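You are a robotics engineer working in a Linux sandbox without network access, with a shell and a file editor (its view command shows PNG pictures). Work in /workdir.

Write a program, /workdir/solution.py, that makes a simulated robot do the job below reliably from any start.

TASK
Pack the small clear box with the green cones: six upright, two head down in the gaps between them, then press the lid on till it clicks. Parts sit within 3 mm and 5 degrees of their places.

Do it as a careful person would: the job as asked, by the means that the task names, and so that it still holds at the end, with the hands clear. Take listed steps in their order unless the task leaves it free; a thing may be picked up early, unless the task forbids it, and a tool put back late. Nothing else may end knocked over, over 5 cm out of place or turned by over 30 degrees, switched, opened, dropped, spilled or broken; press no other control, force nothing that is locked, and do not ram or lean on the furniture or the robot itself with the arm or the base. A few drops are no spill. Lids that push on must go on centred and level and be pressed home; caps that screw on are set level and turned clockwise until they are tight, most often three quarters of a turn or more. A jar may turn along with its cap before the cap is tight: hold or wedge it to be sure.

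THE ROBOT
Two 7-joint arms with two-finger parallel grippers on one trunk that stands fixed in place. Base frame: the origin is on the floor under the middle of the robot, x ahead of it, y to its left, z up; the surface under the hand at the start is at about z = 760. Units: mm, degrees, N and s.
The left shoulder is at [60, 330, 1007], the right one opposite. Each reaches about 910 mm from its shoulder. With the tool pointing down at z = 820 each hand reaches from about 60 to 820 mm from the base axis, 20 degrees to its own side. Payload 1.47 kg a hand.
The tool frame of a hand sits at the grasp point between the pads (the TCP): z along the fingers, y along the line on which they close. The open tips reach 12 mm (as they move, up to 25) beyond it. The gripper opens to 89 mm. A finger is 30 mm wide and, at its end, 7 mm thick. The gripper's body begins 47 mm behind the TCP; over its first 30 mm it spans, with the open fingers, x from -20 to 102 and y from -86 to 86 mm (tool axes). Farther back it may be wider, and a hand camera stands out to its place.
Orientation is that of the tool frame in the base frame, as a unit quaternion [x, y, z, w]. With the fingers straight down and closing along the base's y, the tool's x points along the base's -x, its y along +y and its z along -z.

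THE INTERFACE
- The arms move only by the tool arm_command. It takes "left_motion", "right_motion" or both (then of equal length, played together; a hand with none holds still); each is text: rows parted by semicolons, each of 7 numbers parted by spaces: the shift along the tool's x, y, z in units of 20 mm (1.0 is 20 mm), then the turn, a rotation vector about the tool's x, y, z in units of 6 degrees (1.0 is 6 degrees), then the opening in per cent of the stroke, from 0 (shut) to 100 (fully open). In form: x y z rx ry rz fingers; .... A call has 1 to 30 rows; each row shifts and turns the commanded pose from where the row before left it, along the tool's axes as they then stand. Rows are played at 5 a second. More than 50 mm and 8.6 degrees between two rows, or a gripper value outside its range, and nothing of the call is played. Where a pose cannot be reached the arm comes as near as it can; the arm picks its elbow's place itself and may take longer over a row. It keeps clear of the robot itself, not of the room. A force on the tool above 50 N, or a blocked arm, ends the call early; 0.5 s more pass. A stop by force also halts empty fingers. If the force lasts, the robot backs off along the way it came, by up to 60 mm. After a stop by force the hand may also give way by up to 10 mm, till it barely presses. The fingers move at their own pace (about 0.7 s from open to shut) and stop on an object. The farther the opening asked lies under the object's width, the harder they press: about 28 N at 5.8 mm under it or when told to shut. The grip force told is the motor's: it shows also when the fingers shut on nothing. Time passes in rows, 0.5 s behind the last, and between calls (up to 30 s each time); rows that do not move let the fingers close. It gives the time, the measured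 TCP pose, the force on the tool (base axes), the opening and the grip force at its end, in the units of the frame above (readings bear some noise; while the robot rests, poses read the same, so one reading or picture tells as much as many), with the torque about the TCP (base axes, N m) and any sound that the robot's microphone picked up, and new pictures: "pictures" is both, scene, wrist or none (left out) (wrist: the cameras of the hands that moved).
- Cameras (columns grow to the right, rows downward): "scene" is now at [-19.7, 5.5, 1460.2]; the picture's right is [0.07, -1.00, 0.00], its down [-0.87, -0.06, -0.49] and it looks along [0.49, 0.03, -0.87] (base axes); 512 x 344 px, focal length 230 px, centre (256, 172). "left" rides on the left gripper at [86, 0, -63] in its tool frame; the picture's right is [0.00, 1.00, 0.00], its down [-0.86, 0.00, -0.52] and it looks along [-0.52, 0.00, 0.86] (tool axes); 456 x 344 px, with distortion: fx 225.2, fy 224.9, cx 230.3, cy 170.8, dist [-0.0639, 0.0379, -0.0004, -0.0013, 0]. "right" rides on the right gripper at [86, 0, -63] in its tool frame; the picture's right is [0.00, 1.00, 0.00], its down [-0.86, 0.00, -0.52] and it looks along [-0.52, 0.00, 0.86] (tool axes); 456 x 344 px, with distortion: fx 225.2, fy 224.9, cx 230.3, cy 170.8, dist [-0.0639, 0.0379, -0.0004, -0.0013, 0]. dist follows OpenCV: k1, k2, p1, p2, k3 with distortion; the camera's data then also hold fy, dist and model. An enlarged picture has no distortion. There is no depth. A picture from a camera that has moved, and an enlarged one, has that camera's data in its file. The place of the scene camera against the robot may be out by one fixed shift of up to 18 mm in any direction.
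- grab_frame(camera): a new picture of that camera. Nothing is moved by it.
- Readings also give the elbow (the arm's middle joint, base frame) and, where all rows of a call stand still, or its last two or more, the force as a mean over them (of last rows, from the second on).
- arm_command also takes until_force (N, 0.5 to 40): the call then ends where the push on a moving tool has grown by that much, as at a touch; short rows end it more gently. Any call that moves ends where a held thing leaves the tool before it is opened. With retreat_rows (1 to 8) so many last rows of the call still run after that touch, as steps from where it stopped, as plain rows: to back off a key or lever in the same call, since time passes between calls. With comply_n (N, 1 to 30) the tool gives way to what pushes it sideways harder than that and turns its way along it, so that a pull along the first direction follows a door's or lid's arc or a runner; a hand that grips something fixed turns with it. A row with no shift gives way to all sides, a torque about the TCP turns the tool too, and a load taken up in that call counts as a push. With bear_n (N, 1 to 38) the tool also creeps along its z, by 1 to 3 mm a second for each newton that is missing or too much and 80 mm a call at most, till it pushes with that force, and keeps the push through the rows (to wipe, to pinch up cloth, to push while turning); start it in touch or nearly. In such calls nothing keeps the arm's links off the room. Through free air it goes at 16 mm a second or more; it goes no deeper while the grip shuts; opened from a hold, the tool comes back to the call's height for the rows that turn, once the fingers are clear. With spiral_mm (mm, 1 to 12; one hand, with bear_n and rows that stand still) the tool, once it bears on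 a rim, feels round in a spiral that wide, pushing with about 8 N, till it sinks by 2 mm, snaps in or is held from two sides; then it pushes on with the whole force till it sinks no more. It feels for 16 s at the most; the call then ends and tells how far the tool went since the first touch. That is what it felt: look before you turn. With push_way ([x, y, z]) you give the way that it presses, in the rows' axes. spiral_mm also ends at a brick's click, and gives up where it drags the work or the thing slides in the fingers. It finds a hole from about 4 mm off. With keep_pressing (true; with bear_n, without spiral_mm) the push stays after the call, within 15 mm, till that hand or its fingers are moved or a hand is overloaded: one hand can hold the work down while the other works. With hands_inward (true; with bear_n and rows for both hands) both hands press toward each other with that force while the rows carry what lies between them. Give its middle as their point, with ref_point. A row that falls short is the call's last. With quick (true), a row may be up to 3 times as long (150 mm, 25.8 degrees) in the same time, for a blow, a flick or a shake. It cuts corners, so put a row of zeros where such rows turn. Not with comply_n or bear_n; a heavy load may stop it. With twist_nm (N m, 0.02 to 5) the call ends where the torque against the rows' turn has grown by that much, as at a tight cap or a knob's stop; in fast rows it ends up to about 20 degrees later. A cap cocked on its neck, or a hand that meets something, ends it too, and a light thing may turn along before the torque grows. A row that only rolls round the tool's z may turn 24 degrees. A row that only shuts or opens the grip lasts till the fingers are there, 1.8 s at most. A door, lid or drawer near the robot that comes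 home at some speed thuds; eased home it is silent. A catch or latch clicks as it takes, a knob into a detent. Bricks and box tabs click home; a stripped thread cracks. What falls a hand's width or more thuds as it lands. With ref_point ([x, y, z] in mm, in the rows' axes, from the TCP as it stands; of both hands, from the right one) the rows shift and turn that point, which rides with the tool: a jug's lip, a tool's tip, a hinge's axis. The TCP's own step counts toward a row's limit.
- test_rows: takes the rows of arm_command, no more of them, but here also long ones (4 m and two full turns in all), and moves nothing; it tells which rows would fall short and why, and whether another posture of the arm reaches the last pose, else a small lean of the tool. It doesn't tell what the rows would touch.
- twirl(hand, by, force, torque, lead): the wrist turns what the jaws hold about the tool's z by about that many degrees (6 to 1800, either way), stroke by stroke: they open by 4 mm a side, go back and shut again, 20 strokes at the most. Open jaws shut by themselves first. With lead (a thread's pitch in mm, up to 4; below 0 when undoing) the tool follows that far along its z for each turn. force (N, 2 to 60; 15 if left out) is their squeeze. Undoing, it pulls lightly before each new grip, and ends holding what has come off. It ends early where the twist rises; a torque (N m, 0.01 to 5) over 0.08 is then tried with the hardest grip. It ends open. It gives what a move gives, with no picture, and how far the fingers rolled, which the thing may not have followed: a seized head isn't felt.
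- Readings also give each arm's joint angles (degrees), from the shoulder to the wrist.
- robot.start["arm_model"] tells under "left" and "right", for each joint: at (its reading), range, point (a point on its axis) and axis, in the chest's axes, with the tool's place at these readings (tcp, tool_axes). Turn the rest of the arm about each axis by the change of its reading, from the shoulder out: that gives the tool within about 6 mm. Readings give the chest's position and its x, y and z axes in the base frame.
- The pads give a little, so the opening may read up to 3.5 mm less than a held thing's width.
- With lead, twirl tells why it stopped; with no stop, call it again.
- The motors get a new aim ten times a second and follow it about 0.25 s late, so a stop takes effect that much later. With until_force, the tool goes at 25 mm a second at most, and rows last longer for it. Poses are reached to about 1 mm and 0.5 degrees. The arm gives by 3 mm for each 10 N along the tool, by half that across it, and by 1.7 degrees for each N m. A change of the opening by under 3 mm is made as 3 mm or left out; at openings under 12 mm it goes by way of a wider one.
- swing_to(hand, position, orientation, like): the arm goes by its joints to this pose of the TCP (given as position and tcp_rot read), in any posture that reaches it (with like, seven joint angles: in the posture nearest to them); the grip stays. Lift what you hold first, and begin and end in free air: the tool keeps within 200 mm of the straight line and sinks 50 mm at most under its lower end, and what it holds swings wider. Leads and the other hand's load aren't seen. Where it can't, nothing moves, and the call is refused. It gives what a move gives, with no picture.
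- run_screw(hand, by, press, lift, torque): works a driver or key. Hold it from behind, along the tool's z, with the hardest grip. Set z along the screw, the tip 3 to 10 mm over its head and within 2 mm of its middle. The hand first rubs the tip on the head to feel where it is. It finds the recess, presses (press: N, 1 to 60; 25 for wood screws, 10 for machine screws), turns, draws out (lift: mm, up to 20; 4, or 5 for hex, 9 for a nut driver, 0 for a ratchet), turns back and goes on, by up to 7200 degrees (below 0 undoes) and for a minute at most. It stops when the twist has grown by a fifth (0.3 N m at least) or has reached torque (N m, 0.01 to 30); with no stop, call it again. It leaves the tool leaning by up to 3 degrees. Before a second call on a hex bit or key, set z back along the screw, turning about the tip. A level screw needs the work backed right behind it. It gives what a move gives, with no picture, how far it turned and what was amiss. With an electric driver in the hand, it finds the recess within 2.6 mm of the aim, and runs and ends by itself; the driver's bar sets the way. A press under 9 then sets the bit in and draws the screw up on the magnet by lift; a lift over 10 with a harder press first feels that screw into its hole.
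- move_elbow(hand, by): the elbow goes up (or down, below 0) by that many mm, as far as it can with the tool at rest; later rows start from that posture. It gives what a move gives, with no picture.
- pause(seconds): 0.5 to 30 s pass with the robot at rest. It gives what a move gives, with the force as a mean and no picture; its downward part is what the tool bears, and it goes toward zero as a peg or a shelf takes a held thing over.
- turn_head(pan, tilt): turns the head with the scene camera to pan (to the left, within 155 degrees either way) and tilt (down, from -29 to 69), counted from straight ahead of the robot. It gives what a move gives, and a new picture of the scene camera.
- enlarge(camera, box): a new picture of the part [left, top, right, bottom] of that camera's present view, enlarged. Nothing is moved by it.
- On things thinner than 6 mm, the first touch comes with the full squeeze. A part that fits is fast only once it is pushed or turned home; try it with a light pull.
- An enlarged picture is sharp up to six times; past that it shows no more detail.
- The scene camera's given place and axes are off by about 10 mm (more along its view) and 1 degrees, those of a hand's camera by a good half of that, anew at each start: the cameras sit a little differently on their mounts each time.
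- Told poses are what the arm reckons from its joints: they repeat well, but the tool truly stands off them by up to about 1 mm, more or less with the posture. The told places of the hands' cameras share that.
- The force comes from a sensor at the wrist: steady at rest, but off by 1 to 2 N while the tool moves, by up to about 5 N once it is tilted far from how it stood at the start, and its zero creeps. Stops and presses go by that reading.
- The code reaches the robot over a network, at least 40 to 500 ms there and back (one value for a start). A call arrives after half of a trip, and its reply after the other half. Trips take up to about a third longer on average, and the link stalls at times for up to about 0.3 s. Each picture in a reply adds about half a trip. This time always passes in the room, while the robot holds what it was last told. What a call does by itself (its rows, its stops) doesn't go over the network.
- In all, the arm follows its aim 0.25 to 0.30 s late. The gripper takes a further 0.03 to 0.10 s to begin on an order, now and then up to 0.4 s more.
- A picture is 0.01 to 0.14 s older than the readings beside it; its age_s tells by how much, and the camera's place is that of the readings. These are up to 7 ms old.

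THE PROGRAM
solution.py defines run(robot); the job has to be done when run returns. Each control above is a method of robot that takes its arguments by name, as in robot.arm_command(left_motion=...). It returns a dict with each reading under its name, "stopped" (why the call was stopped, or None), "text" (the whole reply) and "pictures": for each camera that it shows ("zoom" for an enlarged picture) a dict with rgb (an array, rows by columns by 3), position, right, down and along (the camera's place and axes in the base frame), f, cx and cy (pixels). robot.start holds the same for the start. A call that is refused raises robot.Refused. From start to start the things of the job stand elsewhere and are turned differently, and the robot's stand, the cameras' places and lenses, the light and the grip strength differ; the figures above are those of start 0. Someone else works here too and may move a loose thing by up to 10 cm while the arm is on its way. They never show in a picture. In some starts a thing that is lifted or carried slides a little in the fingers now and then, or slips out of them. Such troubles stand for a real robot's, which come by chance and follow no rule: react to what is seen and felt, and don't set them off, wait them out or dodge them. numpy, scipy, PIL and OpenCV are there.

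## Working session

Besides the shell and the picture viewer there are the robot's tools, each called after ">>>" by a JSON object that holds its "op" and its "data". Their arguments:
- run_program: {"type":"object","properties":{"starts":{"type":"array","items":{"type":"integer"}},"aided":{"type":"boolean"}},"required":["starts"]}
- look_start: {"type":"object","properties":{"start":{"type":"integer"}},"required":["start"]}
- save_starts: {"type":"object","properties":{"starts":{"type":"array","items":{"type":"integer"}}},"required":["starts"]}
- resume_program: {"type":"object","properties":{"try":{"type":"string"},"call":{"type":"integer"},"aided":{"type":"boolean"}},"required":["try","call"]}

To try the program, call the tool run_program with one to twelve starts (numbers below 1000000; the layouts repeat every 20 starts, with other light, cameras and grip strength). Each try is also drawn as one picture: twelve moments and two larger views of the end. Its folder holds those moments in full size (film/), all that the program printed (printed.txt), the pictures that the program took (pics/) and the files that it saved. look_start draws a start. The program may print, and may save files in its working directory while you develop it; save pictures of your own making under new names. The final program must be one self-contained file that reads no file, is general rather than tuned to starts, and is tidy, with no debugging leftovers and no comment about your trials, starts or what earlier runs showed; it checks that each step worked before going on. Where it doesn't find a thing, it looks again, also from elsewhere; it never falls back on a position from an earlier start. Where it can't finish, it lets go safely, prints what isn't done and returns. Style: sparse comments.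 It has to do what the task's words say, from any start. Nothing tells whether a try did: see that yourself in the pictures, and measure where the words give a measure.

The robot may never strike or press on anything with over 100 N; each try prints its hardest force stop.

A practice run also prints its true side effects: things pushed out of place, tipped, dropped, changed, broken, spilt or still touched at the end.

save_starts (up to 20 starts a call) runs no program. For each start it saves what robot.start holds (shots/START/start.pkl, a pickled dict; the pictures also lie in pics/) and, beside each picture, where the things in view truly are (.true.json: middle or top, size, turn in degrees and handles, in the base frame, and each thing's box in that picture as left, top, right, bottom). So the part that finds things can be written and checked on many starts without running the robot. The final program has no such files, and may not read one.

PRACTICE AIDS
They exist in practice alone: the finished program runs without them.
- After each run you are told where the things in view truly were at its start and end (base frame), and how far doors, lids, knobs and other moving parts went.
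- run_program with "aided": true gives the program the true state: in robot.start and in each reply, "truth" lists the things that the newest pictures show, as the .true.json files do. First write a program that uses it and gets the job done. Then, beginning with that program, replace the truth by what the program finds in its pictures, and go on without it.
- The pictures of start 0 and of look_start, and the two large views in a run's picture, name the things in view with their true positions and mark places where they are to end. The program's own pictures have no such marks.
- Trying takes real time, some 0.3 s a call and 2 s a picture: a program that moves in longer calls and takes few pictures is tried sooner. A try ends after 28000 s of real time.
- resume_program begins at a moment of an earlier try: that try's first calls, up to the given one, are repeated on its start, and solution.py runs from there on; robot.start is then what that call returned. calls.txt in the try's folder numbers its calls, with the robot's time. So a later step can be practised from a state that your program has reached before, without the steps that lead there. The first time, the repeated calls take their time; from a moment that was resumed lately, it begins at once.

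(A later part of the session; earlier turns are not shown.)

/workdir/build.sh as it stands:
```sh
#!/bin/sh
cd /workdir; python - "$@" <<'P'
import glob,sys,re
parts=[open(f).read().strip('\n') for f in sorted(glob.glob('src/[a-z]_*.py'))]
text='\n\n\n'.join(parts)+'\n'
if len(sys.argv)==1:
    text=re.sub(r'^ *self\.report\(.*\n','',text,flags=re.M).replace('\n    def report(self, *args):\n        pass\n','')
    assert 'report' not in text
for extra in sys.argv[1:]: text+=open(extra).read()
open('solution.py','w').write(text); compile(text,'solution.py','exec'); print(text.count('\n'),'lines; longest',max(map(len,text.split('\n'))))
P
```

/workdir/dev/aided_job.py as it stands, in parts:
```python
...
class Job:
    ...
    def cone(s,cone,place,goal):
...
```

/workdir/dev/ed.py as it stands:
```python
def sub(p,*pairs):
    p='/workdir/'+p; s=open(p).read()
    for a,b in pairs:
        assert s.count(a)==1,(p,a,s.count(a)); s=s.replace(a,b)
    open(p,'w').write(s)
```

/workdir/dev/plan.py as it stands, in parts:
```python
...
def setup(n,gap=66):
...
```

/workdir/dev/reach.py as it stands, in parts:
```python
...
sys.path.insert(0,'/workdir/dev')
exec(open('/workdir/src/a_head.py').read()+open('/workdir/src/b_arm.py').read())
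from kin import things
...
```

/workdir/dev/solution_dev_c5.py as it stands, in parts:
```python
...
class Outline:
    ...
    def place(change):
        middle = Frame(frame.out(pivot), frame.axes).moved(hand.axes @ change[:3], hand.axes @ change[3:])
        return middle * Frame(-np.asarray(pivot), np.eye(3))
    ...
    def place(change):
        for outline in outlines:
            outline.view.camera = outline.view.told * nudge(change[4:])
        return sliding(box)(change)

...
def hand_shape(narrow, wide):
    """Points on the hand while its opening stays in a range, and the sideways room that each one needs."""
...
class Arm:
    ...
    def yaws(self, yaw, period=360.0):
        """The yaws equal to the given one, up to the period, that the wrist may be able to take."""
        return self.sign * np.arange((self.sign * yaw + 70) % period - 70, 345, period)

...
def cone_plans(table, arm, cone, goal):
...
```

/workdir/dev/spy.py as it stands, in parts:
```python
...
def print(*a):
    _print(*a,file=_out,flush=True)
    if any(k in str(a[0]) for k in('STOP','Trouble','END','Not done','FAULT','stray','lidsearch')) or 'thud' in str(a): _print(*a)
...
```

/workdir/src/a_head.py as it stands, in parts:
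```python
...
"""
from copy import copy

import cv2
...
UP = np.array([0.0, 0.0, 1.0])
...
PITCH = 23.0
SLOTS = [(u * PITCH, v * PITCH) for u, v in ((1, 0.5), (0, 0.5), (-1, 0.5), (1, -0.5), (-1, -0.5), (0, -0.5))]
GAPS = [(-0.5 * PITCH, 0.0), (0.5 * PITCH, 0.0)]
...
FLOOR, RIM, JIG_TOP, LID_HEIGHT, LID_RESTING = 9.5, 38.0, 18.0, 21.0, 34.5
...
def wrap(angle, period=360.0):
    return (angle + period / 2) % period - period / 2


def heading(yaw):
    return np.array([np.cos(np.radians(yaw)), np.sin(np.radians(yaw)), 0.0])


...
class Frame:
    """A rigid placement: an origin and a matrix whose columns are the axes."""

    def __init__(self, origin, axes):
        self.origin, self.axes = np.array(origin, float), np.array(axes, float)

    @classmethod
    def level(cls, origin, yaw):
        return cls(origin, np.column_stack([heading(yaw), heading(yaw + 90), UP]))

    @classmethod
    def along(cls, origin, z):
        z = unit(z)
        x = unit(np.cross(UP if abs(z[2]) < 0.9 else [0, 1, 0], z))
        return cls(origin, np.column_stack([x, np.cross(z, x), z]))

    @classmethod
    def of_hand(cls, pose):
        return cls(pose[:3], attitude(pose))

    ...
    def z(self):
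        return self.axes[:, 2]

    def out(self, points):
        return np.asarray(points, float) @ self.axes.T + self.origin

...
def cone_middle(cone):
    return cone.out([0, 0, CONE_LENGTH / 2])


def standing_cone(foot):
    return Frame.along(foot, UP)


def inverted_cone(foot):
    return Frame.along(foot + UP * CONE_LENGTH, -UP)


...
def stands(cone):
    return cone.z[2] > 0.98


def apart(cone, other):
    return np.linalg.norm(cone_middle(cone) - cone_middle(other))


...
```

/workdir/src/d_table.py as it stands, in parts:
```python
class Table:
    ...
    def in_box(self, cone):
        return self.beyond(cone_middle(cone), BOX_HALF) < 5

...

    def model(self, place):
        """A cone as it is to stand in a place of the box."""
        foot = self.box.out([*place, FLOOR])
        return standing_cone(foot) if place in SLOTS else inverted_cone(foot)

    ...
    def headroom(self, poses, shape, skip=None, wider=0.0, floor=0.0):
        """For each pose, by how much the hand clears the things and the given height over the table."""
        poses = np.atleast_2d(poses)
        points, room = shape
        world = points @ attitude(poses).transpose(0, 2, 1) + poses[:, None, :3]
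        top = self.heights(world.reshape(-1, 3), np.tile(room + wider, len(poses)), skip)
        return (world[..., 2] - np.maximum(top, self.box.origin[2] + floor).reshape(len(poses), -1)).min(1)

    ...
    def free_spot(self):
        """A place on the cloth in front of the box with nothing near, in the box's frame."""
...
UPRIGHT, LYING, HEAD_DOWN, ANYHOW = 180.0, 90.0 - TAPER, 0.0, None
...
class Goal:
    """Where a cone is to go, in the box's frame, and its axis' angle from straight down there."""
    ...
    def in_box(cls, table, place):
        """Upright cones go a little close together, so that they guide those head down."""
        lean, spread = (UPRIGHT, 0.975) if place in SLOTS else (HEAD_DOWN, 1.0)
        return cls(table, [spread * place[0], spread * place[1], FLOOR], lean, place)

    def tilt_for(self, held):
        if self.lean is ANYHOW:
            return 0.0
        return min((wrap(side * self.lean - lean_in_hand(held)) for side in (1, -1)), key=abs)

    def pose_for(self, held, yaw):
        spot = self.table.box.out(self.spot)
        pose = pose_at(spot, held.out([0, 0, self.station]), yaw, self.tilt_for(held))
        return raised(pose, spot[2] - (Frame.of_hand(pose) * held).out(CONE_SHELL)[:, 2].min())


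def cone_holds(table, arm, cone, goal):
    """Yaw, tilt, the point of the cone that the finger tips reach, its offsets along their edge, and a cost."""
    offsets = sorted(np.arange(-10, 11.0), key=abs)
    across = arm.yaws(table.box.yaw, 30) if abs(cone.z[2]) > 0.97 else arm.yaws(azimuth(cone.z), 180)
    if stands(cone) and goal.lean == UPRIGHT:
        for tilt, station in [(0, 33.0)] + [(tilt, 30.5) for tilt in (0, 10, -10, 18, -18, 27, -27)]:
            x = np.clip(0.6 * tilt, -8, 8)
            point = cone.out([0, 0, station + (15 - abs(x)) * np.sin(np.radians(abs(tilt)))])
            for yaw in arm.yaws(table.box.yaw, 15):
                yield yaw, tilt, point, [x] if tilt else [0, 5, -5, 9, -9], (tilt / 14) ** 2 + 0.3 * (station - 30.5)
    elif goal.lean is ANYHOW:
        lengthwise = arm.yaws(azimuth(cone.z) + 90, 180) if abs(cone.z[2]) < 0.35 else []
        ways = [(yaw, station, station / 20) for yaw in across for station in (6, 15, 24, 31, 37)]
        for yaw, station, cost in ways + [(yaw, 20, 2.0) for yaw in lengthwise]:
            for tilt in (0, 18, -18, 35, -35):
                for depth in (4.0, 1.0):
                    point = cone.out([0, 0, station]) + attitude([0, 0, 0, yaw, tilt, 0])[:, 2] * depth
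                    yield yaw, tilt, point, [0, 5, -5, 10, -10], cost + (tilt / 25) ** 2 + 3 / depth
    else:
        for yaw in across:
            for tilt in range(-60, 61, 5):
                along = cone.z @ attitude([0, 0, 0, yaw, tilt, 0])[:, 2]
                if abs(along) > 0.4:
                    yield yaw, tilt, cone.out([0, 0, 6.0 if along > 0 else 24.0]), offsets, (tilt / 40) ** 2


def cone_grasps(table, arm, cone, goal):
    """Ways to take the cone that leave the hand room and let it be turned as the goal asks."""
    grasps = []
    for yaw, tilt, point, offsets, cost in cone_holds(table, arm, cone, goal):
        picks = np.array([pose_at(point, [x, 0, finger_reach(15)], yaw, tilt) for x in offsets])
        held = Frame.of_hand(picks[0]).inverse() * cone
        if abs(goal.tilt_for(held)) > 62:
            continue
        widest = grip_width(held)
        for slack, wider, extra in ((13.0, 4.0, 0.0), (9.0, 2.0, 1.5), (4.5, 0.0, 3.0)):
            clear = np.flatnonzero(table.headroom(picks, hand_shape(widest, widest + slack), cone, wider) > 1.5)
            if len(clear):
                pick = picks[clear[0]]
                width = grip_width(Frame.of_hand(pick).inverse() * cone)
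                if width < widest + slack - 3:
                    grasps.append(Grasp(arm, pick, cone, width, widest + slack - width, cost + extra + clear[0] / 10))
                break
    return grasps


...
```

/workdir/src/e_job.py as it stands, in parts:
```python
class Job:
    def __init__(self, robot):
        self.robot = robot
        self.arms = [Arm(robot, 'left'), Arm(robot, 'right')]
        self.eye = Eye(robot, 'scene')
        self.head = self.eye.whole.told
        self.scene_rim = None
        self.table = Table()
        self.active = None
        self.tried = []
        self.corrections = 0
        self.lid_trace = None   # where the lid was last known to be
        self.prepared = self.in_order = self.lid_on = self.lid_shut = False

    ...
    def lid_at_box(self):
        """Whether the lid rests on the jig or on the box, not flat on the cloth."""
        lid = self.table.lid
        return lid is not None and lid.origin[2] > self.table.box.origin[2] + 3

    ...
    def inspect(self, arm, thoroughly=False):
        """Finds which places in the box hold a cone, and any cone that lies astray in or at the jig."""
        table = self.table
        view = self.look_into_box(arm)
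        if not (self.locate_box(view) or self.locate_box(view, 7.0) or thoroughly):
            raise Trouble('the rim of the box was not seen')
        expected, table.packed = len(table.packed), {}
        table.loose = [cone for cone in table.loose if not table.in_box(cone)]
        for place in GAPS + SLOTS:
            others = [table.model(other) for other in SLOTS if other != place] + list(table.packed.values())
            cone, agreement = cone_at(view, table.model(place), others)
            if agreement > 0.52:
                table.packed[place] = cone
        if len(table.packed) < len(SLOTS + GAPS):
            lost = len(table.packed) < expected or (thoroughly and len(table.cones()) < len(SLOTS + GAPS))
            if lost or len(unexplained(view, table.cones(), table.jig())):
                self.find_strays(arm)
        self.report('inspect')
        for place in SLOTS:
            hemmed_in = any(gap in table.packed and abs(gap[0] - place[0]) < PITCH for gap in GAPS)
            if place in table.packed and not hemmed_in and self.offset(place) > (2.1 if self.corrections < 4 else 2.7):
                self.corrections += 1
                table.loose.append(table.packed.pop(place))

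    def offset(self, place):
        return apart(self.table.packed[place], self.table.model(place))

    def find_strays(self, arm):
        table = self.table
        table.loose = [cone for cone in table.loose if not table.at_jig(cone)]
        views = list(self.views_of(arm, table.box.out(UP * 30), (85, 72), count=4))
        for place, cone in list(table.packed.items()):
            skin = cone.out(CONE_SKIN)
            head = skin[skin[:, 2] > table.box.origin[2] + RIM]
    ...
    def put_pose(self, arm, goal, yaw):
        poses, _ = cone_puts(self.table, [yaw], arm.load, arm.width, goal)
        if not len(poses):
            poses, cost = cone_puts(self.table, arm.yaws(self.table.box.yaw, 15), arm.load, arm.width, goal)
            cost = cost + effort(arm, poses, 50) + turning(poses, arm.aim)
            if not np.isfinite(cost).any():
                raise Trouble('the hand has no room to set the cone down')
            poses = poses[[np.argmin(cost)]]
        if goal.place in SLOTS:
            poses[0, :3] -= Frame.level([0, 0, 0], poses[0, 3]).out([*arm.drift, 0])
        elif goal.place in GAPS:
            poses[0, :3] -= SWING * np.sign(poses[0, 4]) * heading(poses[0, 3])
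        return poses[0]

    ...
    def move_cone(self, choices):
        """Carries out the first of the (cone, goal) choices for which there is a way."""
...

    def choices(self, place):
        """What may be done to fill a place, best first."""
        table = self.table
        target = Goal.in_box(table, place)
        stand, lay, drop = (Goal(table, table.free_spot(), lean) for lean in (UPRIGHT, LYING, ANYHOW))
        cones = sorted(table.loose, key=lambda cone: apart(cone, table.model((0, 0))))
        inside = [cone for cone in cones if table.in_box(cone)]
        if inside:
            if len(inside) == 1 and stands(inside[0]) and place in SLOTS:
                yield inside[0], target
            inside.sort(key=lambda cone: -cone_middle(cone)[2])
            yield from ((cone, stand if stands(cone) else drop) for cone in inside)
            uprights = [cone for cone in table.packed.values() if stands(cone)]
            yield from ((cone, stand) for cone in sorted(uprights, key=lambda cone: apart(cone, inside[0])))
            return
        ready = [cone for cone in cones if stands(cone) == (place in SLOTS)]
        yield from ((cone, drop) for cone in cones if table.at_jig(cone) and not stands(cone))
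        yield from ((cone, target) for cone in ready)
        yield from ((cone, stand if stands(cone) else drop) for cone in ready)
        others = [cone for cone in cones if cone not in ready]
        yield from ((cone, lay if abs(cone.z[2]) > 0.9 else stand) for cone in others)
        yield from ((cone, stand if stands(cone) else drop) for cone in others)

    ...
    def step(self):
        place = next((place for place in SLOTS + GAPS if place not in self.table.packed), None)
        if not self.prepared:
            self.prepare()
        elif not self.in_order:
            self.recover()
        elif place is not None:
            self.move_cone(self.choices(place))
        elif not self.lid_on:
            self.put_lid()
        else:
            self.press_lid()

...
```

View /workdir/pics/m.png

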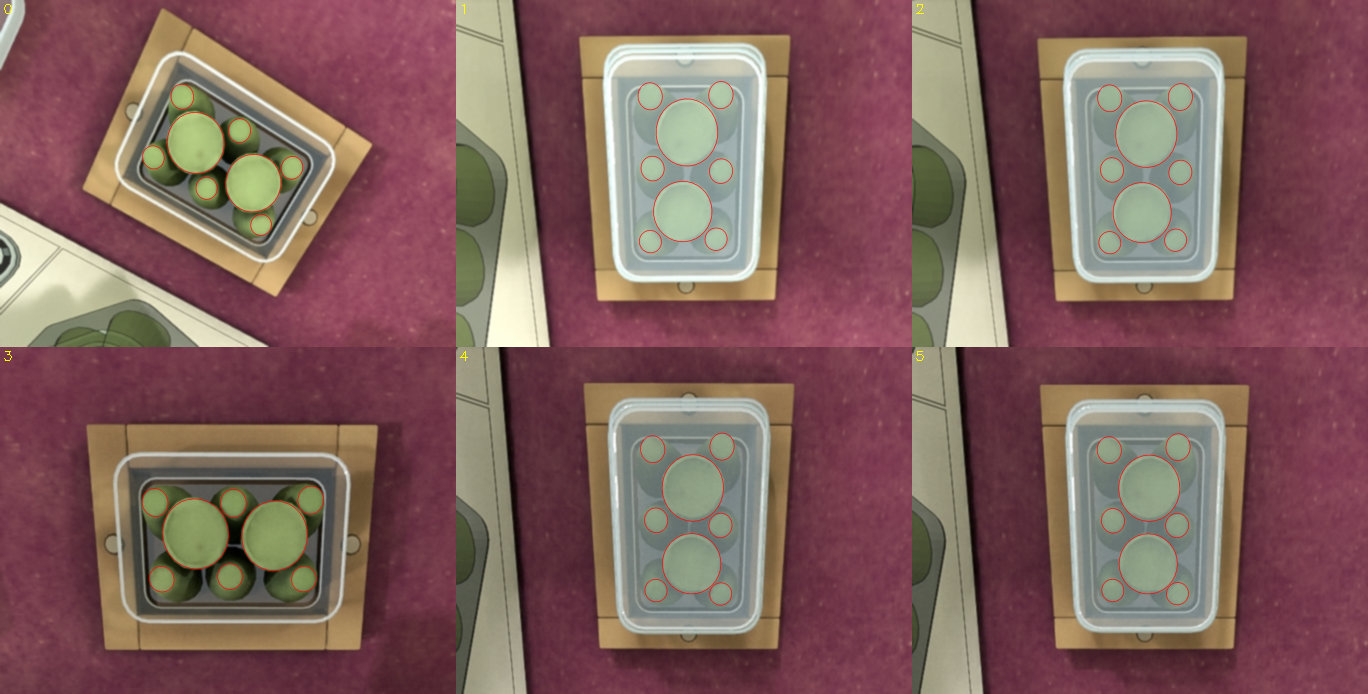

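```bash
cd /workdir && cp -r src src_v31 && python - <<'P'
import sys; sys.path.insert(0,'dev')
from ed import sub
sub('src/a_head.py',('''def apart(cone, other):''','''def on_its_head(cone):
    return cone.z[2] < -0.98


def apart(cone, other):'''),
('from copy import copy\n','from collections import Counter\nfrom copy import copy\n'))
sub('src/d_table.py',
('''    def model(self, place):''','''    def overhanging(self, place):
        """The filled gaps whose cones keep the one in this place from being lifted."""
        return [gap for gap in GAPS if gap in self.packed and place in SLOTS and abs(gap[0] - place[0]) < PITCH]

    def model(self, place):'''),
('''    if stands(cone) and goal.lean == UPRIGHT:
''','''    if on_its_head(cone) and goal.lean == HEAD_DOWN:
        for yaw in arm.yaws(table.box.yaw, 180) if table.in_box(cone) else across:
            for tilt in (45, -45, 37, -37):     # only the fingers' corners fit between the upright tips
                for depth, aside in ((4.5, 0), (4.5, 1), (4.5, -1), (3.5, 0), (3.5, 1), (3.5, -1), (4, 2), (4, -2)):
                    point = cone.origin - depth * UP + aside * heading(yaw)
                    yield yaw, tilt, point, [15 * np.sign(tilt)], abs(aside) - depth + 4.5
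    elif stands(cone) and goal.lean == UPRIGHT:
'''),
('''            clear = np.flatnonzero(table.headroom(picks, hand_shape(widest, widest + slack), cone, wider) > 1.5)
''','''            room = table.headroom(picks, hand_shape(widest, widest + slack), cone, wider)
            clear = np.flatnonzero(room > (0.5 if on_its_head(cone) else 1.5))
'''),
('''    def tilt_for(self, held):''','''    @classmethod
    def aside(cls, table, cone):
        lean = UPRIGHT if stands(cone) else HEAD_DOWN if on_its_head(cone) else ANYHOW
        return cls(table, table.free_spot(), lean)

    def tilt_for(self, held):'''))
sub('src/e_job.py',
('self.corrections = 0','self.corrections = Counter()'),
('''        for place in SLOTS:
            hemmed_in = any(gap in table.packed and abs(gap[0] - place[0]) < PITCH for gap in GAPS)
            if place in table.packed and not hemmed_in and self.offset(place) > (2.1 if self.corrections < 4 else 2.7):
                self.corrections += 1
                table.loose.append(table.packed.pop(place))

    def offset(self, place):
        return apart(self.table.packed[place], self.table.model(place))
''','''
    def offset(self, place):
        return apart(self.table.packed[place], self.table.model(place))

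    def needs_correcting(self, place):
        tries = self.corrections[place]
        limit = 2.7 if tries > 1 or self.table.overhanging(place) else 2.0 if place in SLOTS else GAP_LIMIT
        return tries < 5 and self.offset(place) > limit
'''),
('''        elif goal.place in GAPS:
''','''        elif goal.place in GAPS and poses[0, 2] > goal.pose_for(arm.load, poses[0, 3])[2] + 4:
'''),
('''    def choices(self, place):
        """What may be done to fill a place, best first."""
        table = self.table
        target = Goal.in_box(table, place)
        stand, lay, drop = (Goal(table, table.free_spot(), lean) for lean in (UPRIGHT, LYING, ANYHOW))
''','''    def correct(self, place):
        """Sets a cone anew, or else takes out one that overhangs it."""
        table = self.table
        self.corrections[place] += 1
        blocking = [table.packed[gap] for gap in table.overhanging(place)]
        self.move_cone([(cone, Goal.aside(table, cone)) for cone in blocking]
                       or [(table.packed[place], Goal.in_box(table, place))])

    def choices(self, place):
        """What may be done to fill a place, best first."""
        table = self.table
        blocking = [table.packed[gap] for gap in table.overhanging(place)]
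        yield from ((cone, Goal.aside(table, cone)) for cone in blocking)
        target = Goal.in_box(table, place)
        stand, lay, drop = (Goal(table, table.free_spot(), lean) for lean in (UPRIGHT, LYING, ANYHOW))
'''),
('''            if len(inside) == 1 and stands(inside[0]) and place in SLOTS:
                yield inside[0], target
            inside.sort(key=lambda cone: -cone_middle(cone)[2])
            yield from ((cone, stand if stands(cone) else drop) for cone in inside)
            uprights = [cone for cone in table.packed.values() if stands(cone)]
            yield from ((cone, stand) for cone in sorted(uprights, key=lambda cone: apart(cone, inside[0])))
            return
''','''            if len(inside) == 1 and inside[0].z @ table.model(place).z > 0.98:
                yield inside[0], target
            inside.sort(key=lambda cone: -cone_middle(cone)[2])
            free = [cone for other, cone in table.packed.items() if not table.overhanging(other)]
            free.sort(key=lambda cone: apart(cone, inside[0]))
            yield from ((cone, Goal.aside(table, cone)) for cone in inside + free)
            return
'''),
('''        place = next((place for place in SLOTS + GAPS if place not in self.table.packed), None)
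''','''        empty = [place for place in SLOTS + GAPS if place not in self.table.packed]
        amiss = [place for place in self.table.packed if self.needs_correcting(place)]
'''),
('''        elif place is not None:
            self.move_cone(self.choices(place))
''','''        elif amiss and not self.lid_at_box() and not any(map(self.table.in_box, self.table.loose)):
            self.correct(amiss[0])
        elif empty:
            self.move_cone(self.choices(empty[0]))
'''),
('class Job:\n','GAP_LIMIT = 2.4\n\n\nclass Job:\n'))
P
printf '\n\nGAP_LIMIT=0.6\n' > dev/lowgap.py; ./build.sh dev/lowgap.py dev/spy.py; cat dev/plan.py | head -50
```

```text
1888 lines; longest 303
import sys; sys.path.insert(0,'/workdir/dev')
from lib import *
import json
class Fake:
    def __init__(s,n): s.start=pickle.load(open(f'/workdir/shots/{n}/start.pkl','rb'))
def truth(n):
    seen=[]
    for cam in('scene','left','right'):
        for t in json.load(open(f'/workdir/shots/{n}/pics/000_{cam}.true.json'))['things']:
            if not any(t['name']==o['name'] and np.linalg.norm(np.subtract(t['centre'],o['centre']))<3 for o in seen): seen.append(t)
    return seen
def setup(n,gap=66):
    r=Fake(n); arms=[Arm(r,'left'),Arm(r,'right')]
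    for a in arms:
        j=np.array([UPRIGHT_POSTURE]); a.parked_joints=j[0].copy()
        for _ in range(60):
            tcp,axes,J=a.forward(j); turn=Rotation.from_matrix(attitude(a.parking)@axes[0].T).as_rotvec(); miss=np.r_[(a.parking[:3]-tcp[0])/250,turn]
            j=j+np.clip(np.degrees(J[0].T@np.linalg.solve(J[0]@J[0].T+.002*np.eye(6),miss)),-10,10)
        a.parked_joints=j[0]; a.aim=a.parking.copy()
    T=Table(); T.leaflet_gap=gap
    for t in truth(n):
        c=np.array([*t['centre'][:2],760.])
        if 'box' in t['name']: T.box=Frame.level(c,t['yaw'])
        elif 'lid' in t['name']: T.lid=Frame.level(c,t['yaw'])
        elif 'green' in t['name']: T.loose.append(standing_cone(c) if t['tilt']<10 else lying_cone(c,t['yaw']+180))
    return T,arms
if __name__=='__main__':
  for n in (0,1,4,6,11,15,18):
    T,arms=setup(n)
    if T.box is None: print(n,'no box'); continue
    up=[c for c in T.loose if stands(c)]; T.loose=[c for c in T.loose if not stands(c)]
    for p in SLOTS: T.packed[p]=standing_cone(T.box.out([p[0]*.97,p[1]*.97,FLOOR]))
    out=[]
    for c in T.loose:
        for a in arms:
            g=Goal.in_box(T,GAPS[0]); pl=cone_plans(T,a,c,g); b=min(pl,key=lambda p:p.cost,default=None)
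            out.append(f"{a.side[0]}:"+('-' if b is None else '%.1f(%d,%d>%d,%d f%.0f)'%(b.cost,*b.pick[3:5],wrap(b.put[3]-T.box.yaw),b.put[4],b.put[2]-g.pose_for(b.held,b.put[3])[2])))
    T.loose=[]
    if T.lid is not None:
      for a in arms:
        pl=lid_plans(T,a,T.box.moved(UP*LID_RESTING)); b=min(pl,key=lambda p:p.cost,default=None)
        out.append(f"LID {a.side[0]}:"+('-' if b is None else '%.1f(%d,%d)'%(b.cost,*b.pick[3:5])))
    print(n,T.box.origin[:2],'%d'%T.box.yaw,len(up),' '.join(out))
```

```bash
cd /workdir && python - <<'P'
import sys; sys.path.insert(0,'dev')
from ed import sub
sub('src/e_job.py',("amiss = [place for place in self.table.packed if self.needs_correcting(place)]","amiss = [place for place in SLOTS + GAPS if place not in empty and self.needs_correcting(place)]"))
P
cat > dev/plan4.py <<'P'
from plan import *
def one(n):
    rng=np.random.default_rng(n); T,arms=setup(n)
    if T.box is None: return f'{n} no box'
    T.loose=[]; out=[]
    for k in range(4):
        for p in SLOTS: T.packed[p]=standing_cone(T.box.out([*(np.array(p)*.975+rng.normal(size=2)*.6),FLOOR]))
        for p in GAPS: T.packed[p]=inverted_cone(T.box.out([*(p+rng.normal(size=2)*.8),FLOOR]))
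        p=GAPS[k%2]; c=T.packed[p]=inverted_cone(T.box.out([*p,FLOOR])+2.5*heading(T.box.yaw+90*(k+n)))
        best=[]
        for a in arms:
            g=Goal.in_box(T,p); b=min(cone_plans(T,a,c,g),key=lambda p:p.cost,default=None)
            if b: best.append(b)
        b=min(best,key=lambda p:p.cost,default=None)
        out.append('-' if b is None else b.arm.side[0]+'%.1f(%d,%d>%d,%d o%.0f f%.0f)'%(b.cost,wrap(b.pick[3]-T.box.yaw),b.pick[4],wrap(b.put[3]-T.box.yaw),b.put[4],b.opening,b.put[2]-g.pose_for(b.held,b.put[3])[2]))
    return f'{n} {T.box.origin[:2]} {T.box.yaw:.0f} '+' '.join(out)
with Pool(2) as p: print('\n'.join(p.map(one,range(20))))
P
cd dev && python plan4.py; cd .. && ./build.sh dev/lowgap.py dev/spy.py
```

```text
0 [419.  66.] -83 l3.9(-180,37>-180,37 o25 f0) l3.8(-180,45>-180,45 o30 f0) l3.4(-180,-37>-180,-37 o30 f0) l3.8(-180,45>-180,45 o30 f0)
1 [574.  65.] -34 r3.8(0,45>0,45 o29 f0) r3.4(0,37>0,37 o29 f0) r2.3(0,45>0,45 o33 f0) r4.8(0,45>0,45 o29 f0)
2 [419.  87.] -81 l4.9(-180,-37>-180,-37 o25 f0) l3.8(-180,45>-180,45 o30 f0) r4.5(-180,37>-180,37 o30 f0) l3.8(-180,45>-180,45 o30 f0)
3 [410.  38.] -85 l2.3(-180,45>-180,45 o34 f0) r4.3(0,-37>0,-37 o25 f1) l3.8(-180,45>-180,45 o30 f0) l4.5(-180,-37>-180,-37 o30 f0)
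4 [547.  40.] -80 l3.4(-180,37>-180,37 o29 f0) l3.8(-180,-45>-180,-45 o29 f0) l4.5(-180,-37>-180,-37 o29 f0) l2.3(-180,-45>-180,-45 o33 f0)
5 [576.  30.] -102 l3.8(-180,45>-180,45 o29 f0) l3.4(-180,-37>-180,-37 o29 f0) l3.8(-180,45>-180,45 o29 f0) l4.8(-180,-45>-180,-45 o29 f0)
6 [667.  14.] -101 l5.0(-180,-37>-180,-37 o25 f0) l2.3(-180,-45>-180,-45 o33 f0) r3.4(0,-37>0,-37 o29 f0) l3.8(-180,-45>-180,-45 o29 f0)
7 [417.  14.] -91 l2.3(-180,45>-180,45 o34 f0) l4.9(-180,37>-180,37 o25 f0) l3.8(-180,45>-180,45 o30 f0) l4.5(-180,-37>-180,-37 o30 f0)
8 [672.  15.] -75 r4.5(0,-37>0,-37 o30 f0) l3.8(-180,-45>-180,-45 o30 f0) l5.0(-180,-37>-180,-37 o25 f0) l3.8(-180,-45>-180,-45 o30 f0)
9 [419.  79.] -78 l3.8(-180,45>-180,45 o29 f0) l4.8(-180,45>-180,45 o29 f0) l3.8(-180,45>-180,45 o29 f0) l4.9(-180,37>-180,37 o25 f0)
10 [560.  49.] -79 l4.5(-180,-37>-180,-37 o29 f0) l3.8(-180,-45>-180,-45 o29 f0) r3.4(0,-37>0,-37 o29 f0) l2.3(-180,-45>-180,-45 o33 f0)
11 [678.  59.] -58 l3.3(-180,-45>-180,-45 o34 f0) l4.8(-180,-45>-180,-45 o30 f0) l2.4(-180,-37>-180,-37 o30 f0) l4.5(-180,-37>-180,-37 o30 f0)
12 [696.  24.] -75 l4.8(-180,-45>-180,-45 o30 f0) l3.8(-180,-45>-180,-45 o30 f0) l4.5(0,37>0,37 o30 f0) l3.8(-180,-45>-180,-45 o30 f0)
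13 [415.  46.] -86 l3.4(-180,-37>-180,-37 o30 f0) l4.5(-180,-37>-180,-37 o30 f0) l3.8(-180,45>-180,45 o30 f0) l3.9(-180,37>-180,37 o25 f0)
14 [663.  34.] -55 l4.5(0,37>0,37 o29 f0) l3.9(-180,-45>-180,-45 o29 f0) l4.8(-180,-45>-180,-45 o29 f0) l3.9(-180,-45>-180,-45 o29 f0)
15 [637.  76.] -34 r3.8(0,45>0,45 o29 f0) r4.8(0,45>0,45 o29 f0) r3.8(0,45>0,45 o29 f0) r4.5(0,37>0,37 o29 f0)
16 [429.   6.] -90 l3.5(-180,37>-180,37 o30 f0) l3.8(-180,45>-180,45 o30 f0) l4.8(-180,45>-180,45 o30 f0) l3.8(-180,45>-180,45 o30 f0)
17 [425.   0.] -93 l3.8(-180,45>-180,45 o30 f0) r4.3(0,37>0,37 o25 f1) l3.8(-180,45>-180,45 o30 f0) l4.4(-180,37>-180,37 o30 f0)
18 [412.   2.] -89 l4.9(-180,-37>-180,-37 o25 f0) l3.8(-180,45>-180,45 o30 f0) l3.4(-180,37>-180,37 o30 f0) l2.4(-180,37>-180,37 o30 f0)
19 [531.  34.] -76 l3.8(-180,-45>-180,-45 o30 f0) r4.9(0,-37>0,-37 o25 f0) l3.8(-180,-45>-180,-45 o30 f0) l3.4(-180,-37>-180,-37 o30 f0)
1888 lines; longest 303
```

>>> {"op": "run_program", "data": {"starts": [140,141,146], "aided": true}}

```text
start 140: the program ran to its end; ended at 427 s after 262 calls; force stops 0; side effects: none; picture: runs/032_start140/film.png
truly, at the start (base frame, mm): green incense cone middle [338.0, 59.0, 780.0], turned 80.0 degrees; green incense cone middle [283.0, 211.0, 780.0], turned 132.0 degrees; green incense cone middle [353.0, 136.0, 780.0], turned -178.0 degrees; green incense cone middle [279.0, 84.0, 780.0], turned 171.0 degrees; green incense cone middle [310.0, 148.0, 780.0], turned -135.0 degrees; green incense cone middle [358.0, 200.0, 780.0], turned -91.0 degrees; green incense cone middle [312.0, -63.0, 767.0], turned 105.0 degrees; green incense cone middle [366.0, -66.0, 767.0], turned 85.0 degrees; raised clear lid middle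 [443.0, -81.0, 770.0], turned -88.0 degrees; small clear box middle [419.0, 66.0, 783.0], turned -83.0 degrees; packing leaflet middle [582.0, 86.0, 893.0], turned -83.0 degrees
truly, at the end (base frame, mm): green incense cone middle [433.0, 45.0, 790.0], turned 80.0 degrees; green incense cone middle [408.0, 65.0, 790.0], turned 132.0 degrees; green incense cone middle [430.0, 68.0, 790.0], turned -177.0 degrees; green incense cone middle [410.0, 42.0, 790.0], turned 156.0 degrees; green incense cone middle [427.0, 90.0, 790.0], turned -134.0 degrees; green incense cone middle [405.0, 88.0, 790.0], turned -107.0 degrees; green incense cone middle [420.0, 55.0, 790.0], turned 53.0 degrees; green incense cone middle [416.0, 77.0, 790.0], turned 51.0 degrees; raised clear lid middle [419.0, 66.0, 803.0], turned -83.0 degrees; small clear box middle [419.0, 66.0, 783.0], turned -83.0 degrees
END off [0.5 0.6 0.7 0.5 0.7 0.6 0.6 1.7] tilt [0, 0, 0, 0, 0, 0, 180, 180] lid [(803, 0)] mine [0.3 0.2 0.7 0.6 0.7 0.5 0.9 0.5]

start 141: the program ran to its end; ended at 499 s after 336 calls; force stops 0; side effects: none; picture: runs/032_start141/film.png
truly, at the start (base frame, mm): green incense cone middle [426.0, 41.0, 780.0], turned 175.0 degrees; green incense cone middle [391.0, 71.0, 780.0], turned 163.0 degrees; green incense cone middle [443.0, -25.0, 780.0], turned -171.0 degrees; green incense cone middle [393.0, -15.0, 780.0], turned -113.0 degrees; green incense cone middle [501.0, 138.0, 780.0], turned -86.0 degrees; green incense cone middle [473.0, 17.0, 780.0], turned -45.0 degrees; green incense cone middle [602.0, -100.0, 767.0], turned 154.0 degrees; green incense cone middle [639.0, -61.0, 767.0], turned 134.0 degrees; raised clear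 lid middle [706.0, 1.0, 770.0], turned -28.0 degrees; packing leaflet middle [668.0, 211.0, 893.0], turned -36.0 degrees; small clear box middle [574.0, 65.0, 783.0], turned -34.0 degrees
truly, at the end (base frame, mm): green incense cone middle [562.0, 87.0, 790.0], turned 176.0 degrees; green incense cone middle [549.0, 69.0, 790.0], turned 163.0 degrees; green incense cone middle [588.0, 43.0, 790.0], turned 174.0 degrees; green incense cone middle [570.0, 56.0, 790.0], turned -113.0 degrees; green incense cone middle [600.0, 61.0, 790.0], turned -101.0 degrees; green incense cone middle [582.0, 75.0, 790.0], turned 29.0 degrees; green incense cone middle [585.0, 61.0, 790.0], turned 60.0 degrees; green incense cone middle [565.0, 72.0, 790.0], turned -3.0 degrees; raised clear lid middle [575.0, 65.0, 803.0], turned -34.0 degrees; packing leaflet middle [668.0, 211.0, 893.0], turned -36.0 degrees; small clear box middle [575.0, 65.0, 783.0], turned -34.0 degrees
Trouble: the left arm did not get through: out of reach
END off [0.5 0.8 0.5 1.5 0.8 0.7 2.5 0.7] tilt [0, 0, 0, 0, 0, 0, 180, 180] lid [(803, 0)] mine [1.4 1.1 0.4 1.3 0.4 1.9 0.2 2. ]

start 146: the program ran to its end; ended at 461 s after 285 calls; force stops 0; side effects: none; picture: runs/032_start146/film.png
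truly, at the start (base frame, mm): green incense cone middle [562.0, 42.0, 780.0], turned 110.0 degrees; green incense cone middle [582.0, 172.0, 780.0], turned 100.0 degrees; green incense cone middle [586.0, 86.0, 780.0], turned 151.0 degrees; green incense cone middle [537.0, 134.0, 780.0], turned -167.0 degrees; green incense cone middle [689.0, 115.0, 780.0], turned -116.0 degrees; green incense cone middle [669.0, 184.0, 780.0], turned -85.0 degrees; green incense cone middle [526.0, -76.0, 767.0], turned 87.0 degrees; green incense cone middle [576.0, -96.0, 767.0], turned 67.0 degrees; raised clear lid middle [659.0, -133.0, 770.0], turned -94.0 degrees; small clear box middle [667.0, 14.0, 783.0], turned -101.0 degrees
truly, at the end (base frame, mm): green incense cone middle [682.0, 33.0, 790.0], turned 110.0 degrees; green incense cone middle [655.0, 15.0, 790.0], turned 101.0 degrees; green incense cone middle [678.0, 11.0, 790.0], turned 150.0 degrees; green incense cone middle [659.0, 38.0, 790.0], turned -167.0 degrees; green incense cone middle [674.0, -11.0, 790.0], turned -132.0 degrees; green incense cone middle [651.0, -6.0, 790.0], turned -40.0 degrees; green incense cone middle [664.0, 2.0, 790.0], turned 34.0 degrees; green incense cone middle [668.0, 26.0, 790.0], turned 36.0 degrees; raised clear lid middle [667.0, 14.0, 803.0], turned -101.0 degrees
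END off [1.5 1.4 0.9 1.3 0.2 0.5 1.1 1.4] tilt [0, 0, 0, 0, 0, 0, 180, 180] lid [(803, 0)] mine [0.1 1.2 0.9 0.3 1.1 0.9 1.3 0.2]
```

```bash
cd /workdir && for n in 140 141 146; do echo == $n; awk '/tilt 99 ->/{f=1} f' runs/032_start$n/report.txt | cut -c1-170 | sed 's/^\[[0-9]* [0-9]*s /[/' | grep -v "^err\|^END\|^The"; done; cd dev; python t72.py '032*'
```

```text
== 140
[p39] move [124.2 -68.7   7.1] tilt 99 -> [-11.5   0.    9.5] 0.0 left [ 85.4 -40. ] [52.5 40.9] w 20.8/33.8 cost 7.1
[p41] load w20.9/22N moved [-0.1  0.   0.6] lean 0.1 ag 0.96 truth-est [ 1.5 -0.8 -0.7] tilt 99 est 99
[p42] load w20.9/20N moved [ 0.1  0.2 -0. ] lean 0.0 ag 0.34 truth-est [ 1.1 -0.5 -0.5] tilt 179 est 180
[p42] put False [ 0.3 -0.   0.7 -0.   0.2 -0.3] fall 10.1 pose left [52.4 40.9]
[p43] inspect 0.3,-0.2 0.2,-0.1 0.4,-0.7 0.5,-0.6 0.2,0.7 0.2,0.3 1.1,-0.1 - loose 1 drift [-0.6 -0.2]
[p43] move [-10.4  -0.1  29.5] tilt 180 -> [-11.5   0.    9.5] 0.0 left [97.5 37. ] [97.5 37. ] w 20.6/29.6 cost 2.4
[p44] load w21.1/21N moved [-0.9 -0.  -0. ] lean 0.6 ag 0.36 truth-est [ 1.2 -0.2 -0.9] tilt 179 est 179
[p45] load w21.1/21N moved [-0.9 -0.2  0. ] lean 0.9 ag 0.48 truth-est [ 0.8  0.1 -0.9] tilt 179 est 179
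[p45] put True [ 0.3 -0.5  0.1 -0.   0.1  0.1] fall 0.0 pose left [97.5 37. ]
[p46] inspect 0.3,-0.1 0.3,-0.0 0.7,-0.6 0.5,-0.3 0.3,0.8 0.4,0.4 0.6,0.9 - loose 1 drift [-0.6 -0.2]
[p46] move [-10.9   0.9  29.5] tilt 180 -> [-11.5   0.    9.5] 0.0 left [ 97.5 -45. ] [ 97.5 -45. ] w 20.6/33.6 cost 2.3
[p47] load w21.6/20N moved [0. 0. 0.] lean -0.0 ag 0.00 truth-est [ 1.2 -0.3 -0.6] tilt 179 est 180
[p48] load w21.6/21N moved [0.4 0.  0.3] lean -0.1 ag 0.33 truth-est [ 0.4 -0.1 -0.9] tilt 179 est 180
[p48] put False [-0.1 -0.1 -0.1 -0.2 -0.1  0. ] fall 0.0 pose left [ 97.3 -45. ]
[p49] inspect 0.2,-0.2 0.2,0.0 0.6,-0.6 0.5,-0.3 0.1,0.7 0.4,0.4 0.1,-0.9 - loose 1 drift [-0.6 -0.2]
[p49] move [ 114.  -123.3    7. ] tilt 99 -> [11.5  0.   9.5] 0.0 left [105.6 -35. ] [52.5 45.9] w 20.8/33.8 cost 8.0
[p51] load w20.9/21N moved [-0.4  0.3  0.4] lean 0.4 ag 0.95 truth-est [ 1.2 -0.6 -0.8] tilt 99 est 100
[p52] load w20.9/21N moved [-0.1  0.1 -0. ] lean 0.0 ag 0.11 truth-est [ 0.8 -0.3 -1.3] tilt 180 est 180
[p52] put False [ 0.3 -0.1  0.2  0.1 -0.1 -0.2] fall 10.5 pose left [52.5 45.3]
[p53] inspect 0.2,-0.3 0.1,-0.1 0.3,-0.7 0.4,-0.4 0.0,0.7 0.4,0.3 0.1,-0.9 -0.4,-0.2 loose 0 drift [-0.6 -0.2]
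[p55] load w46.1/8N moved [ 0.  -0.1  0.3] lean -0.1 ag 0.97 truth-est [ 0.2 -0.2 -1. ] tilt 0 est 0
[p56] load w51.7/19N moved [ 0.3 -0.  -0.7] lean -0.2 ag 0.98 truth-est [-0.2 -0.4 -0.8] tilt 0 est 0
[p56] put None [ 0.2  0.2 -0.   0.1 -0.2  0. ] fall 0.0 pose left [97.4 -0.2]
[p57] lid [ 0.3  0.2 33.8] tilt 0.8 yaw -0.1 ag 0.97
   [253 413s] HEARD snap
[p57] press [ 1.2 -0.5 -2.5] [-3.3  3.9 25.5]
[p58] lid [-0.7 -0.4 33.2] tilt 0.9 yaw -0.1 ag 0.96
== 141
[p43] move [123.3 -68.7   6.9] tilt 99 -> [-11.5   0.    9.5] 0.0 left [134.9 -30. ] [11.7 50.9] w 20.8/33.8 cost 8.8
[p45] load w20.8/28N moved [-0.2  0.6  0.2] lean -0.1 ag 0.95 truth-est [ 0.3  0.3 -1.9] tilt 99 est 99
[p46] load w20.8/28N moved [0. 0. 0.] lean 0.0 ag 0.00 truth-est [ 0.4 -0.3 -1.5] tilt 178 est 178
[p46] put False [-0.5  1.   0.2 -0.1  0.1  0.4] fall 10.6 pose left [11.6 51. ]
[p47] inspect 1.2,-0.8 0.1,-0.6 0.2,-0.2 1.0,0.6 0.3,0.6 -0.3,0.4 -0.5,0.5 - loose 1 drift [-0.6 -0.9]
[p47] move [-12.    0.5  29.5] tilt 180 -> [-11.5   0.    9.5] 0.0 left [146.7 -37. ] [146.7 -37. ] w 20.4/29.4 cost 3.8
[p48] load w21.2/27N moved [-0.1  0.  -0. ] lean -0.1 ag 0.74 truth-est [ 0.9  0.8 -1.7] tilt 179 est 180
[p49] load w21.2/29N moved [-0.   0.1 -0. ] lean 0.0 ag 0.57 truth-est [ 0.8  0.9 -2.3] tilt 179 est 180
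[p49] put True [ 0.1 -0.3 -0.1 -0.1  0.2 -0.2] fall 0.0 pose left [146.6 -36.7]
[p50] inspect 1.3,-0.8 1.3,-0.4 0.5,0.1 1.0,0.8 0.1,0.3 1.3,1.2 0.1,-0.8 - loose 1 drift [-0.6 -0.9]
[p50] move [-11.4  -0.8  29.5] tilt 180 -> [-11.5   0.    9.5] 0.0 left [326.6  45. ] [311.6  45. ] w 20.4/33.4 cost 2.9
[p51] load w21.2/28N moved [-0.6  0.1 -0.2] lean 0.2 ag 0.93 truth-est [ 0.1 -0.5 -1.7] tilt 179 est 180
[p52] load w21.2/28N moved [ 0.1  0.1 -0. ] lean -0.2 ag 0.70 truth-est [-0.2 -0.6 -0.5] tilt 179 est 179
[p52] put False [ 0.1 -0.2  0.5 -0.1  0.   0.1] fall 3.3 pose left [311.5  45.1]
[p53] inspect 1.3,-0.6 0.9,-0.3 0.3,0.3 1.1,0.8 0.0,0.4 1.0,1.3 -0.3,0.0 - loose 1 drift [-0.6 -0.9]
[p53] move [ 114.  -122.7    7.2] tilt 99 -> [11.5  0.   9.5] 0.0 left [155. -30.] [71.6 50.9] w 20.8/33.8 cost 10.1
[p55] load w20.8/28N moved [-0.1  0.7  0.3] lean -0.0 ag 0.96 truth-est [ 0.7  0.1 -1.9] tilt 99 est 99
[p56] load w20.8/28N moved [0. 0. 0.] lean -0.0 ag 0.00 truth-est [ 0.   0.3 -1.7] tilt 178 est 178
[p56] put False [ 0.1  0.   0.8 -0.4  0.   0.2] fall 17.0 pose left [71.2 51. ]
[p57] inspect 1.2,-1.0 0.9,-0.4 0.1,-0.1 0.9,0.4 -0.3,0.1 1.5,1.0 -0.1,0.0 0.3,0.9 loose 0 drift [-0.6 -0.9]
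[p57] move [11.8  0.9 29.5] tilt 180 -> [11.5  0.   9.5] 0.0 left [146.8 -45. ] [146.8 -45. ] w 20.4/33.4 cost 4.2
[p58] load w21.2/28N moved [-0. -0.  0.] lean 0.0 ag 0.00 truth-est [ 1.3 -0.  -1.9] tilt 179 est 180
[p59] load w21.2/28N moved [-0.  0. -0.] lean 0.0 ag 0.03 truth-est [ 0.7 -0.1 -1.5] tilt 179 est 180
[p59] put True [ 0.7  0.4  0.  -0.2 -0.1 -0.3] fall 0.0 pose left [146.5 -45. ]
[p60] inspect 1.2,-0.9 0.8,0.1 0.4,0.1 1.1,0.7 0.2,0.4 1.5,1.3 -0.1,0.1 0.1,1.4 loose 0 drift [-0.6 -0.9]
[p60] move [11.6  1.4 29.5] tilt 180 -> [11.5  0.   9.5] 0.0 left [326.7  37. ] [311.7  37. ] w 20.4/29.4 cost 5.2
[p61] load w21.2/28N moved [-0.6  0.2 -0.2] lean -0.2 ag 0.77 truth-est [-0.6 -0.5 -0.7] tilt 179 est 180
[p62] load w21.2/27N moved [-0.5 -0.1  0.6] lean 0.9 ag 0.94 truth-est [-0.4 -0.3 -1. ] tilt 179 est 179
[p62] put False [ 0.1 -0.1 -0.4  0.  -0.1 -0.1] fall 4.7 pose left [311.7  36.3]
[p63] inspect 1.1,-0.8 0.4,1.0 0.3,0.2 1.0,0.7 -0.1,0.4 1.4,1.4 -0.1,0.1 -0.6,1.9 loose 0 drift [-0.6 -0.9]
[p65] load w46.0/5N moved [ 0.5 -0.9  0.6] lean 0.2 ag 0.88 truth-est [ 0.4  0.6 -1.2] tilt 0 est 0
[p66] load w52.0/22N moved [ 0.4 -0.  -0.7] lean 1.8 ag 0.93 truth-est [-0.2  0.2 -1.7] tilt 0 est 2
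[p66] put None [ 0.1  0.8  0.6 -0.1 -0.1 -0.1] fall 0.0 pose left [146.8 -38.1]
[p67] lid [-0.5  0.4 33.5] tilt 0.1 yaw 0.1 ag 0.97
   [328 489s] HEARD snap
[p67] press [-0.1 -0.3 -1.9] [-3.   0.8 22.9]
[p68] lid [-0.7  0.4 32.5] tilt 0.3 yaw 0.0 ag 0.95
Trouble: the left arm did not get through: out of reach
== 146
[p39] move [124.5 -68.7   6.9] tilt 99 -> [-11.5   0.    9.5] 0.0 left [ 67.3 -40. ] [34.3 40.9] w 20.8/33.8 cost 7.6
[p41] load w20.8/22N moved [-0.3 -0.3  0.7] lean 0.0 ag 0.95 truth-est [ 0.3  0.7 -0.6] tilt 99 est 99
[p42] load w20.8/22N moved [-0.   0.2 -0. ] lean 0.1 ag 0.24 truth-est [ 1.2  0.5 -0.7] tilt 180 est 180
[p42] put False [ 0.1 -0.7 -0.4  0.1  0.1  0.1] fall 10.7 pose left [34.3 40.8]
[p43] inspect 0.1,0.2 1.0,0.5 1.3,-0.5 -0.1,0.3 1.3,0.1 0.8,0.1 0.8,0.7 - loose 1 drift [-1.1  0.1]
[p43] move [-10.7   0.7  29.5] tilt 180 -> [-11.5   0.    9.5] 0.0 left [ 79.3 -45. ] [ 79.3 -45. ] w 20.4/29.4 cost 3.8
[p44] load w21.6/21N moved [ 0.1 -0.   0.1] lean -0.0 ag 0.08 truth-est [ 0.3  0.1 -0.3] tilt 179 est 180
[p45] load w21.6/22N moved [ 0.2 -0.1  0.2] lean -0.0 ag 0.36 truth-est [ 0.4 -0.3 -0.9] tilt 180 est 180
[p45] put False [ 0.6 -0.2 -0.3  0.1  0.  -0.2] fall 0.0 pose left [ 79.4 -45. ]
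[p46] inspect 0.1,0.2 1.0,0.5 0.8,-0.0 -0.2,0.3 1.3,0.1 0.9,0.0 -0.1,1.1 - loose 1 drift [-1.1  0.1]
[p46] move [-11.6   1.1  29.5] tilt 180 -> [-11.5   0.    9.5] 0.0 left [ 79.4 -37. ] [ 79.4 -37. ] w 20.4/29.4 cost 3.4
[p47] load w21.6/22N moved [0.2 0.1 0.3] lean -0.3 ag 0.83 truth-est [ 0.2  0.3 -0.3] tilt 179 est 180
[p48] load w21.6/22N moved [ 0.  -0.2  0.4] lean -0.6 ag 0.83 truth-est [ 0.4  1.1 -0.9] tilt 179 est 179
[p48] put False [-0.3 -0.4 -0.5  0.1  0.2  0.2] fall 0.0 pose left [ 79.5 -35.8]
[p49] inspect 0.1,0.2 1.0,0.5 0.9,-0.1 -0.2,0.3 0.7,-0.8 0.8,-0.0 -0.6,-1.2 - loose 1 drift [-1.1  0.1]
[p49] move [ 114.4 -123.2    7.2] tilt 99 -> [11.5  0.   9.5] 0.0 left [ 87.7 -40. ] [34.3 40.9] w 20.8/33.8 cost 7.3
[p51] load w20.8/22N moved [-0.2 -0.3  0.8] lean 0.0 ag 0.96 truth-est [ 0.6  1.  -1.3] tilt 99 est 99
[p52] load w20.8/22N moved [-0.   0.1  0. ] lean 0.0 ag 0.27 truth-est [ 1.2  0.4 -1.2] tilt 180 est 180
[p52] put False [-0.1 -0.4  0.7 -0.1  0.   0.1] fall 9.9 pose left [34.2 40.7]
[p53] inspect 0.0,0.0 1.0,0.4 0.9,-0.1 -0.1,0.3 0.7,-0.8 0.9,0.0 -0.6,-1.2 -0.7,-0.7 loose 0 drift [-1.1  0.1]
[p53] move [10.8 -0.7 29.5] tilt 180 -> [11.5  0.   9.5] 0.0 left [ 79.3 -37. ] [ 79.3 -37. ] w 20.4/29.4 cost 3.4
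[p54] load w21.6/22N moved [0.  0.1 0. ] lean 0.0 ag 0.39 truth-est [ 0.9  0.2 -0.9] tilt 179 est 180
[p55] load w21.6/22N moved [0.1 0.  0. ] lean 0.0 ag 0.22 truth-est [ 0.5  0.6 -0.5] tilt 179 est 180
[p55] put False [ 0.5 -0.4 -0.1 -0.2  0.  -0.2] fall 0.0 pose left [ 79.1 -37.3]
[p56] inspect 0.0,-0.0 1.1,0.4 0.9,-0.2 -0.1,0.3 0.7,-0.9 0.9,0.1 -0.6,-1.1 0.2,-0.2 loose 0 drift [-1.1  0.1]
[p58] load w45.6/7N moved [ 1.  -0.3  0.5] lean 0.2 ag 0.98 truth-est [-0.6  0.6  0.1] tilt 0 est 1
[p59] load w51.6/18N moved [-0.1 -0.  -0.6] lean -0.1 ag 0.98 truth-est [-0.3 -0.1 -0.2] tilt 1 est 0
[p59] put None [ 0.2  0.2 -0.6  0.1 -0.2 -0.1] fall 0.0 pose left [ 79.  -28.1]
[p60] lid [ 0.1  0.  34.1] tilt 0.6 yaw -0.0 ag 0.98
   [276 445s] HEARD snap
[p60] press [ 0.3 -1.1 -2.6] [-3.   2.3 23.1]
[p61] lid [-0.1 -1.1 33.3] tilt 0.5 yaw -0.0 ag 0.99
032_start140 | lid [ 0.3 -0.1] ups [ 0.1 -0.1] hd [ 0.0 -0.2  0.1 -0.2] | lid [-0.9 -0.5] ups [-0.7 -0.7] hd [-0.7 -0.6 -0.7 -0.6] final [ 1.0  0.6]
032_start141 | lid [ 0.6  0.0] ups [ 0.3  0.4] hd [ 0.3  0.4  0.2  0.3] | lid [-0.1  0.0] ups [ 0.0 -0.0] hd [ 0.1 -0.0  0.1 -0.0] final [ 0.5  2.3]
032_start146 | lid [ 0.3 -0.0] ups [ 0.0  0.0] hd [ 0.1 -0.1  0.0 -0.0] | lid [-0.2 -1.2] ups [-0.1 -1.2] hd [ 0.0 -1.2 -0.0 -1.3] final [ 1.4  0.3]
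```

```bash
cd /workdir && tail -8 runs/032_start141/calls.txt; cat > dev/probe9.py <<'P'
def run(robot):
    print(robot.start['text'][:1500])
P
cp dev/probe9.py solution.py
```

```text
329 490.8 s arm_command
330 491.5 s test_rows
331 493.9 s arm_command
332 494.1 s enlarge
333 495.4 s arm_command
334 496.6 s arm_command
335 498.9 s arm_command
336 499.1 s grab_frame
```

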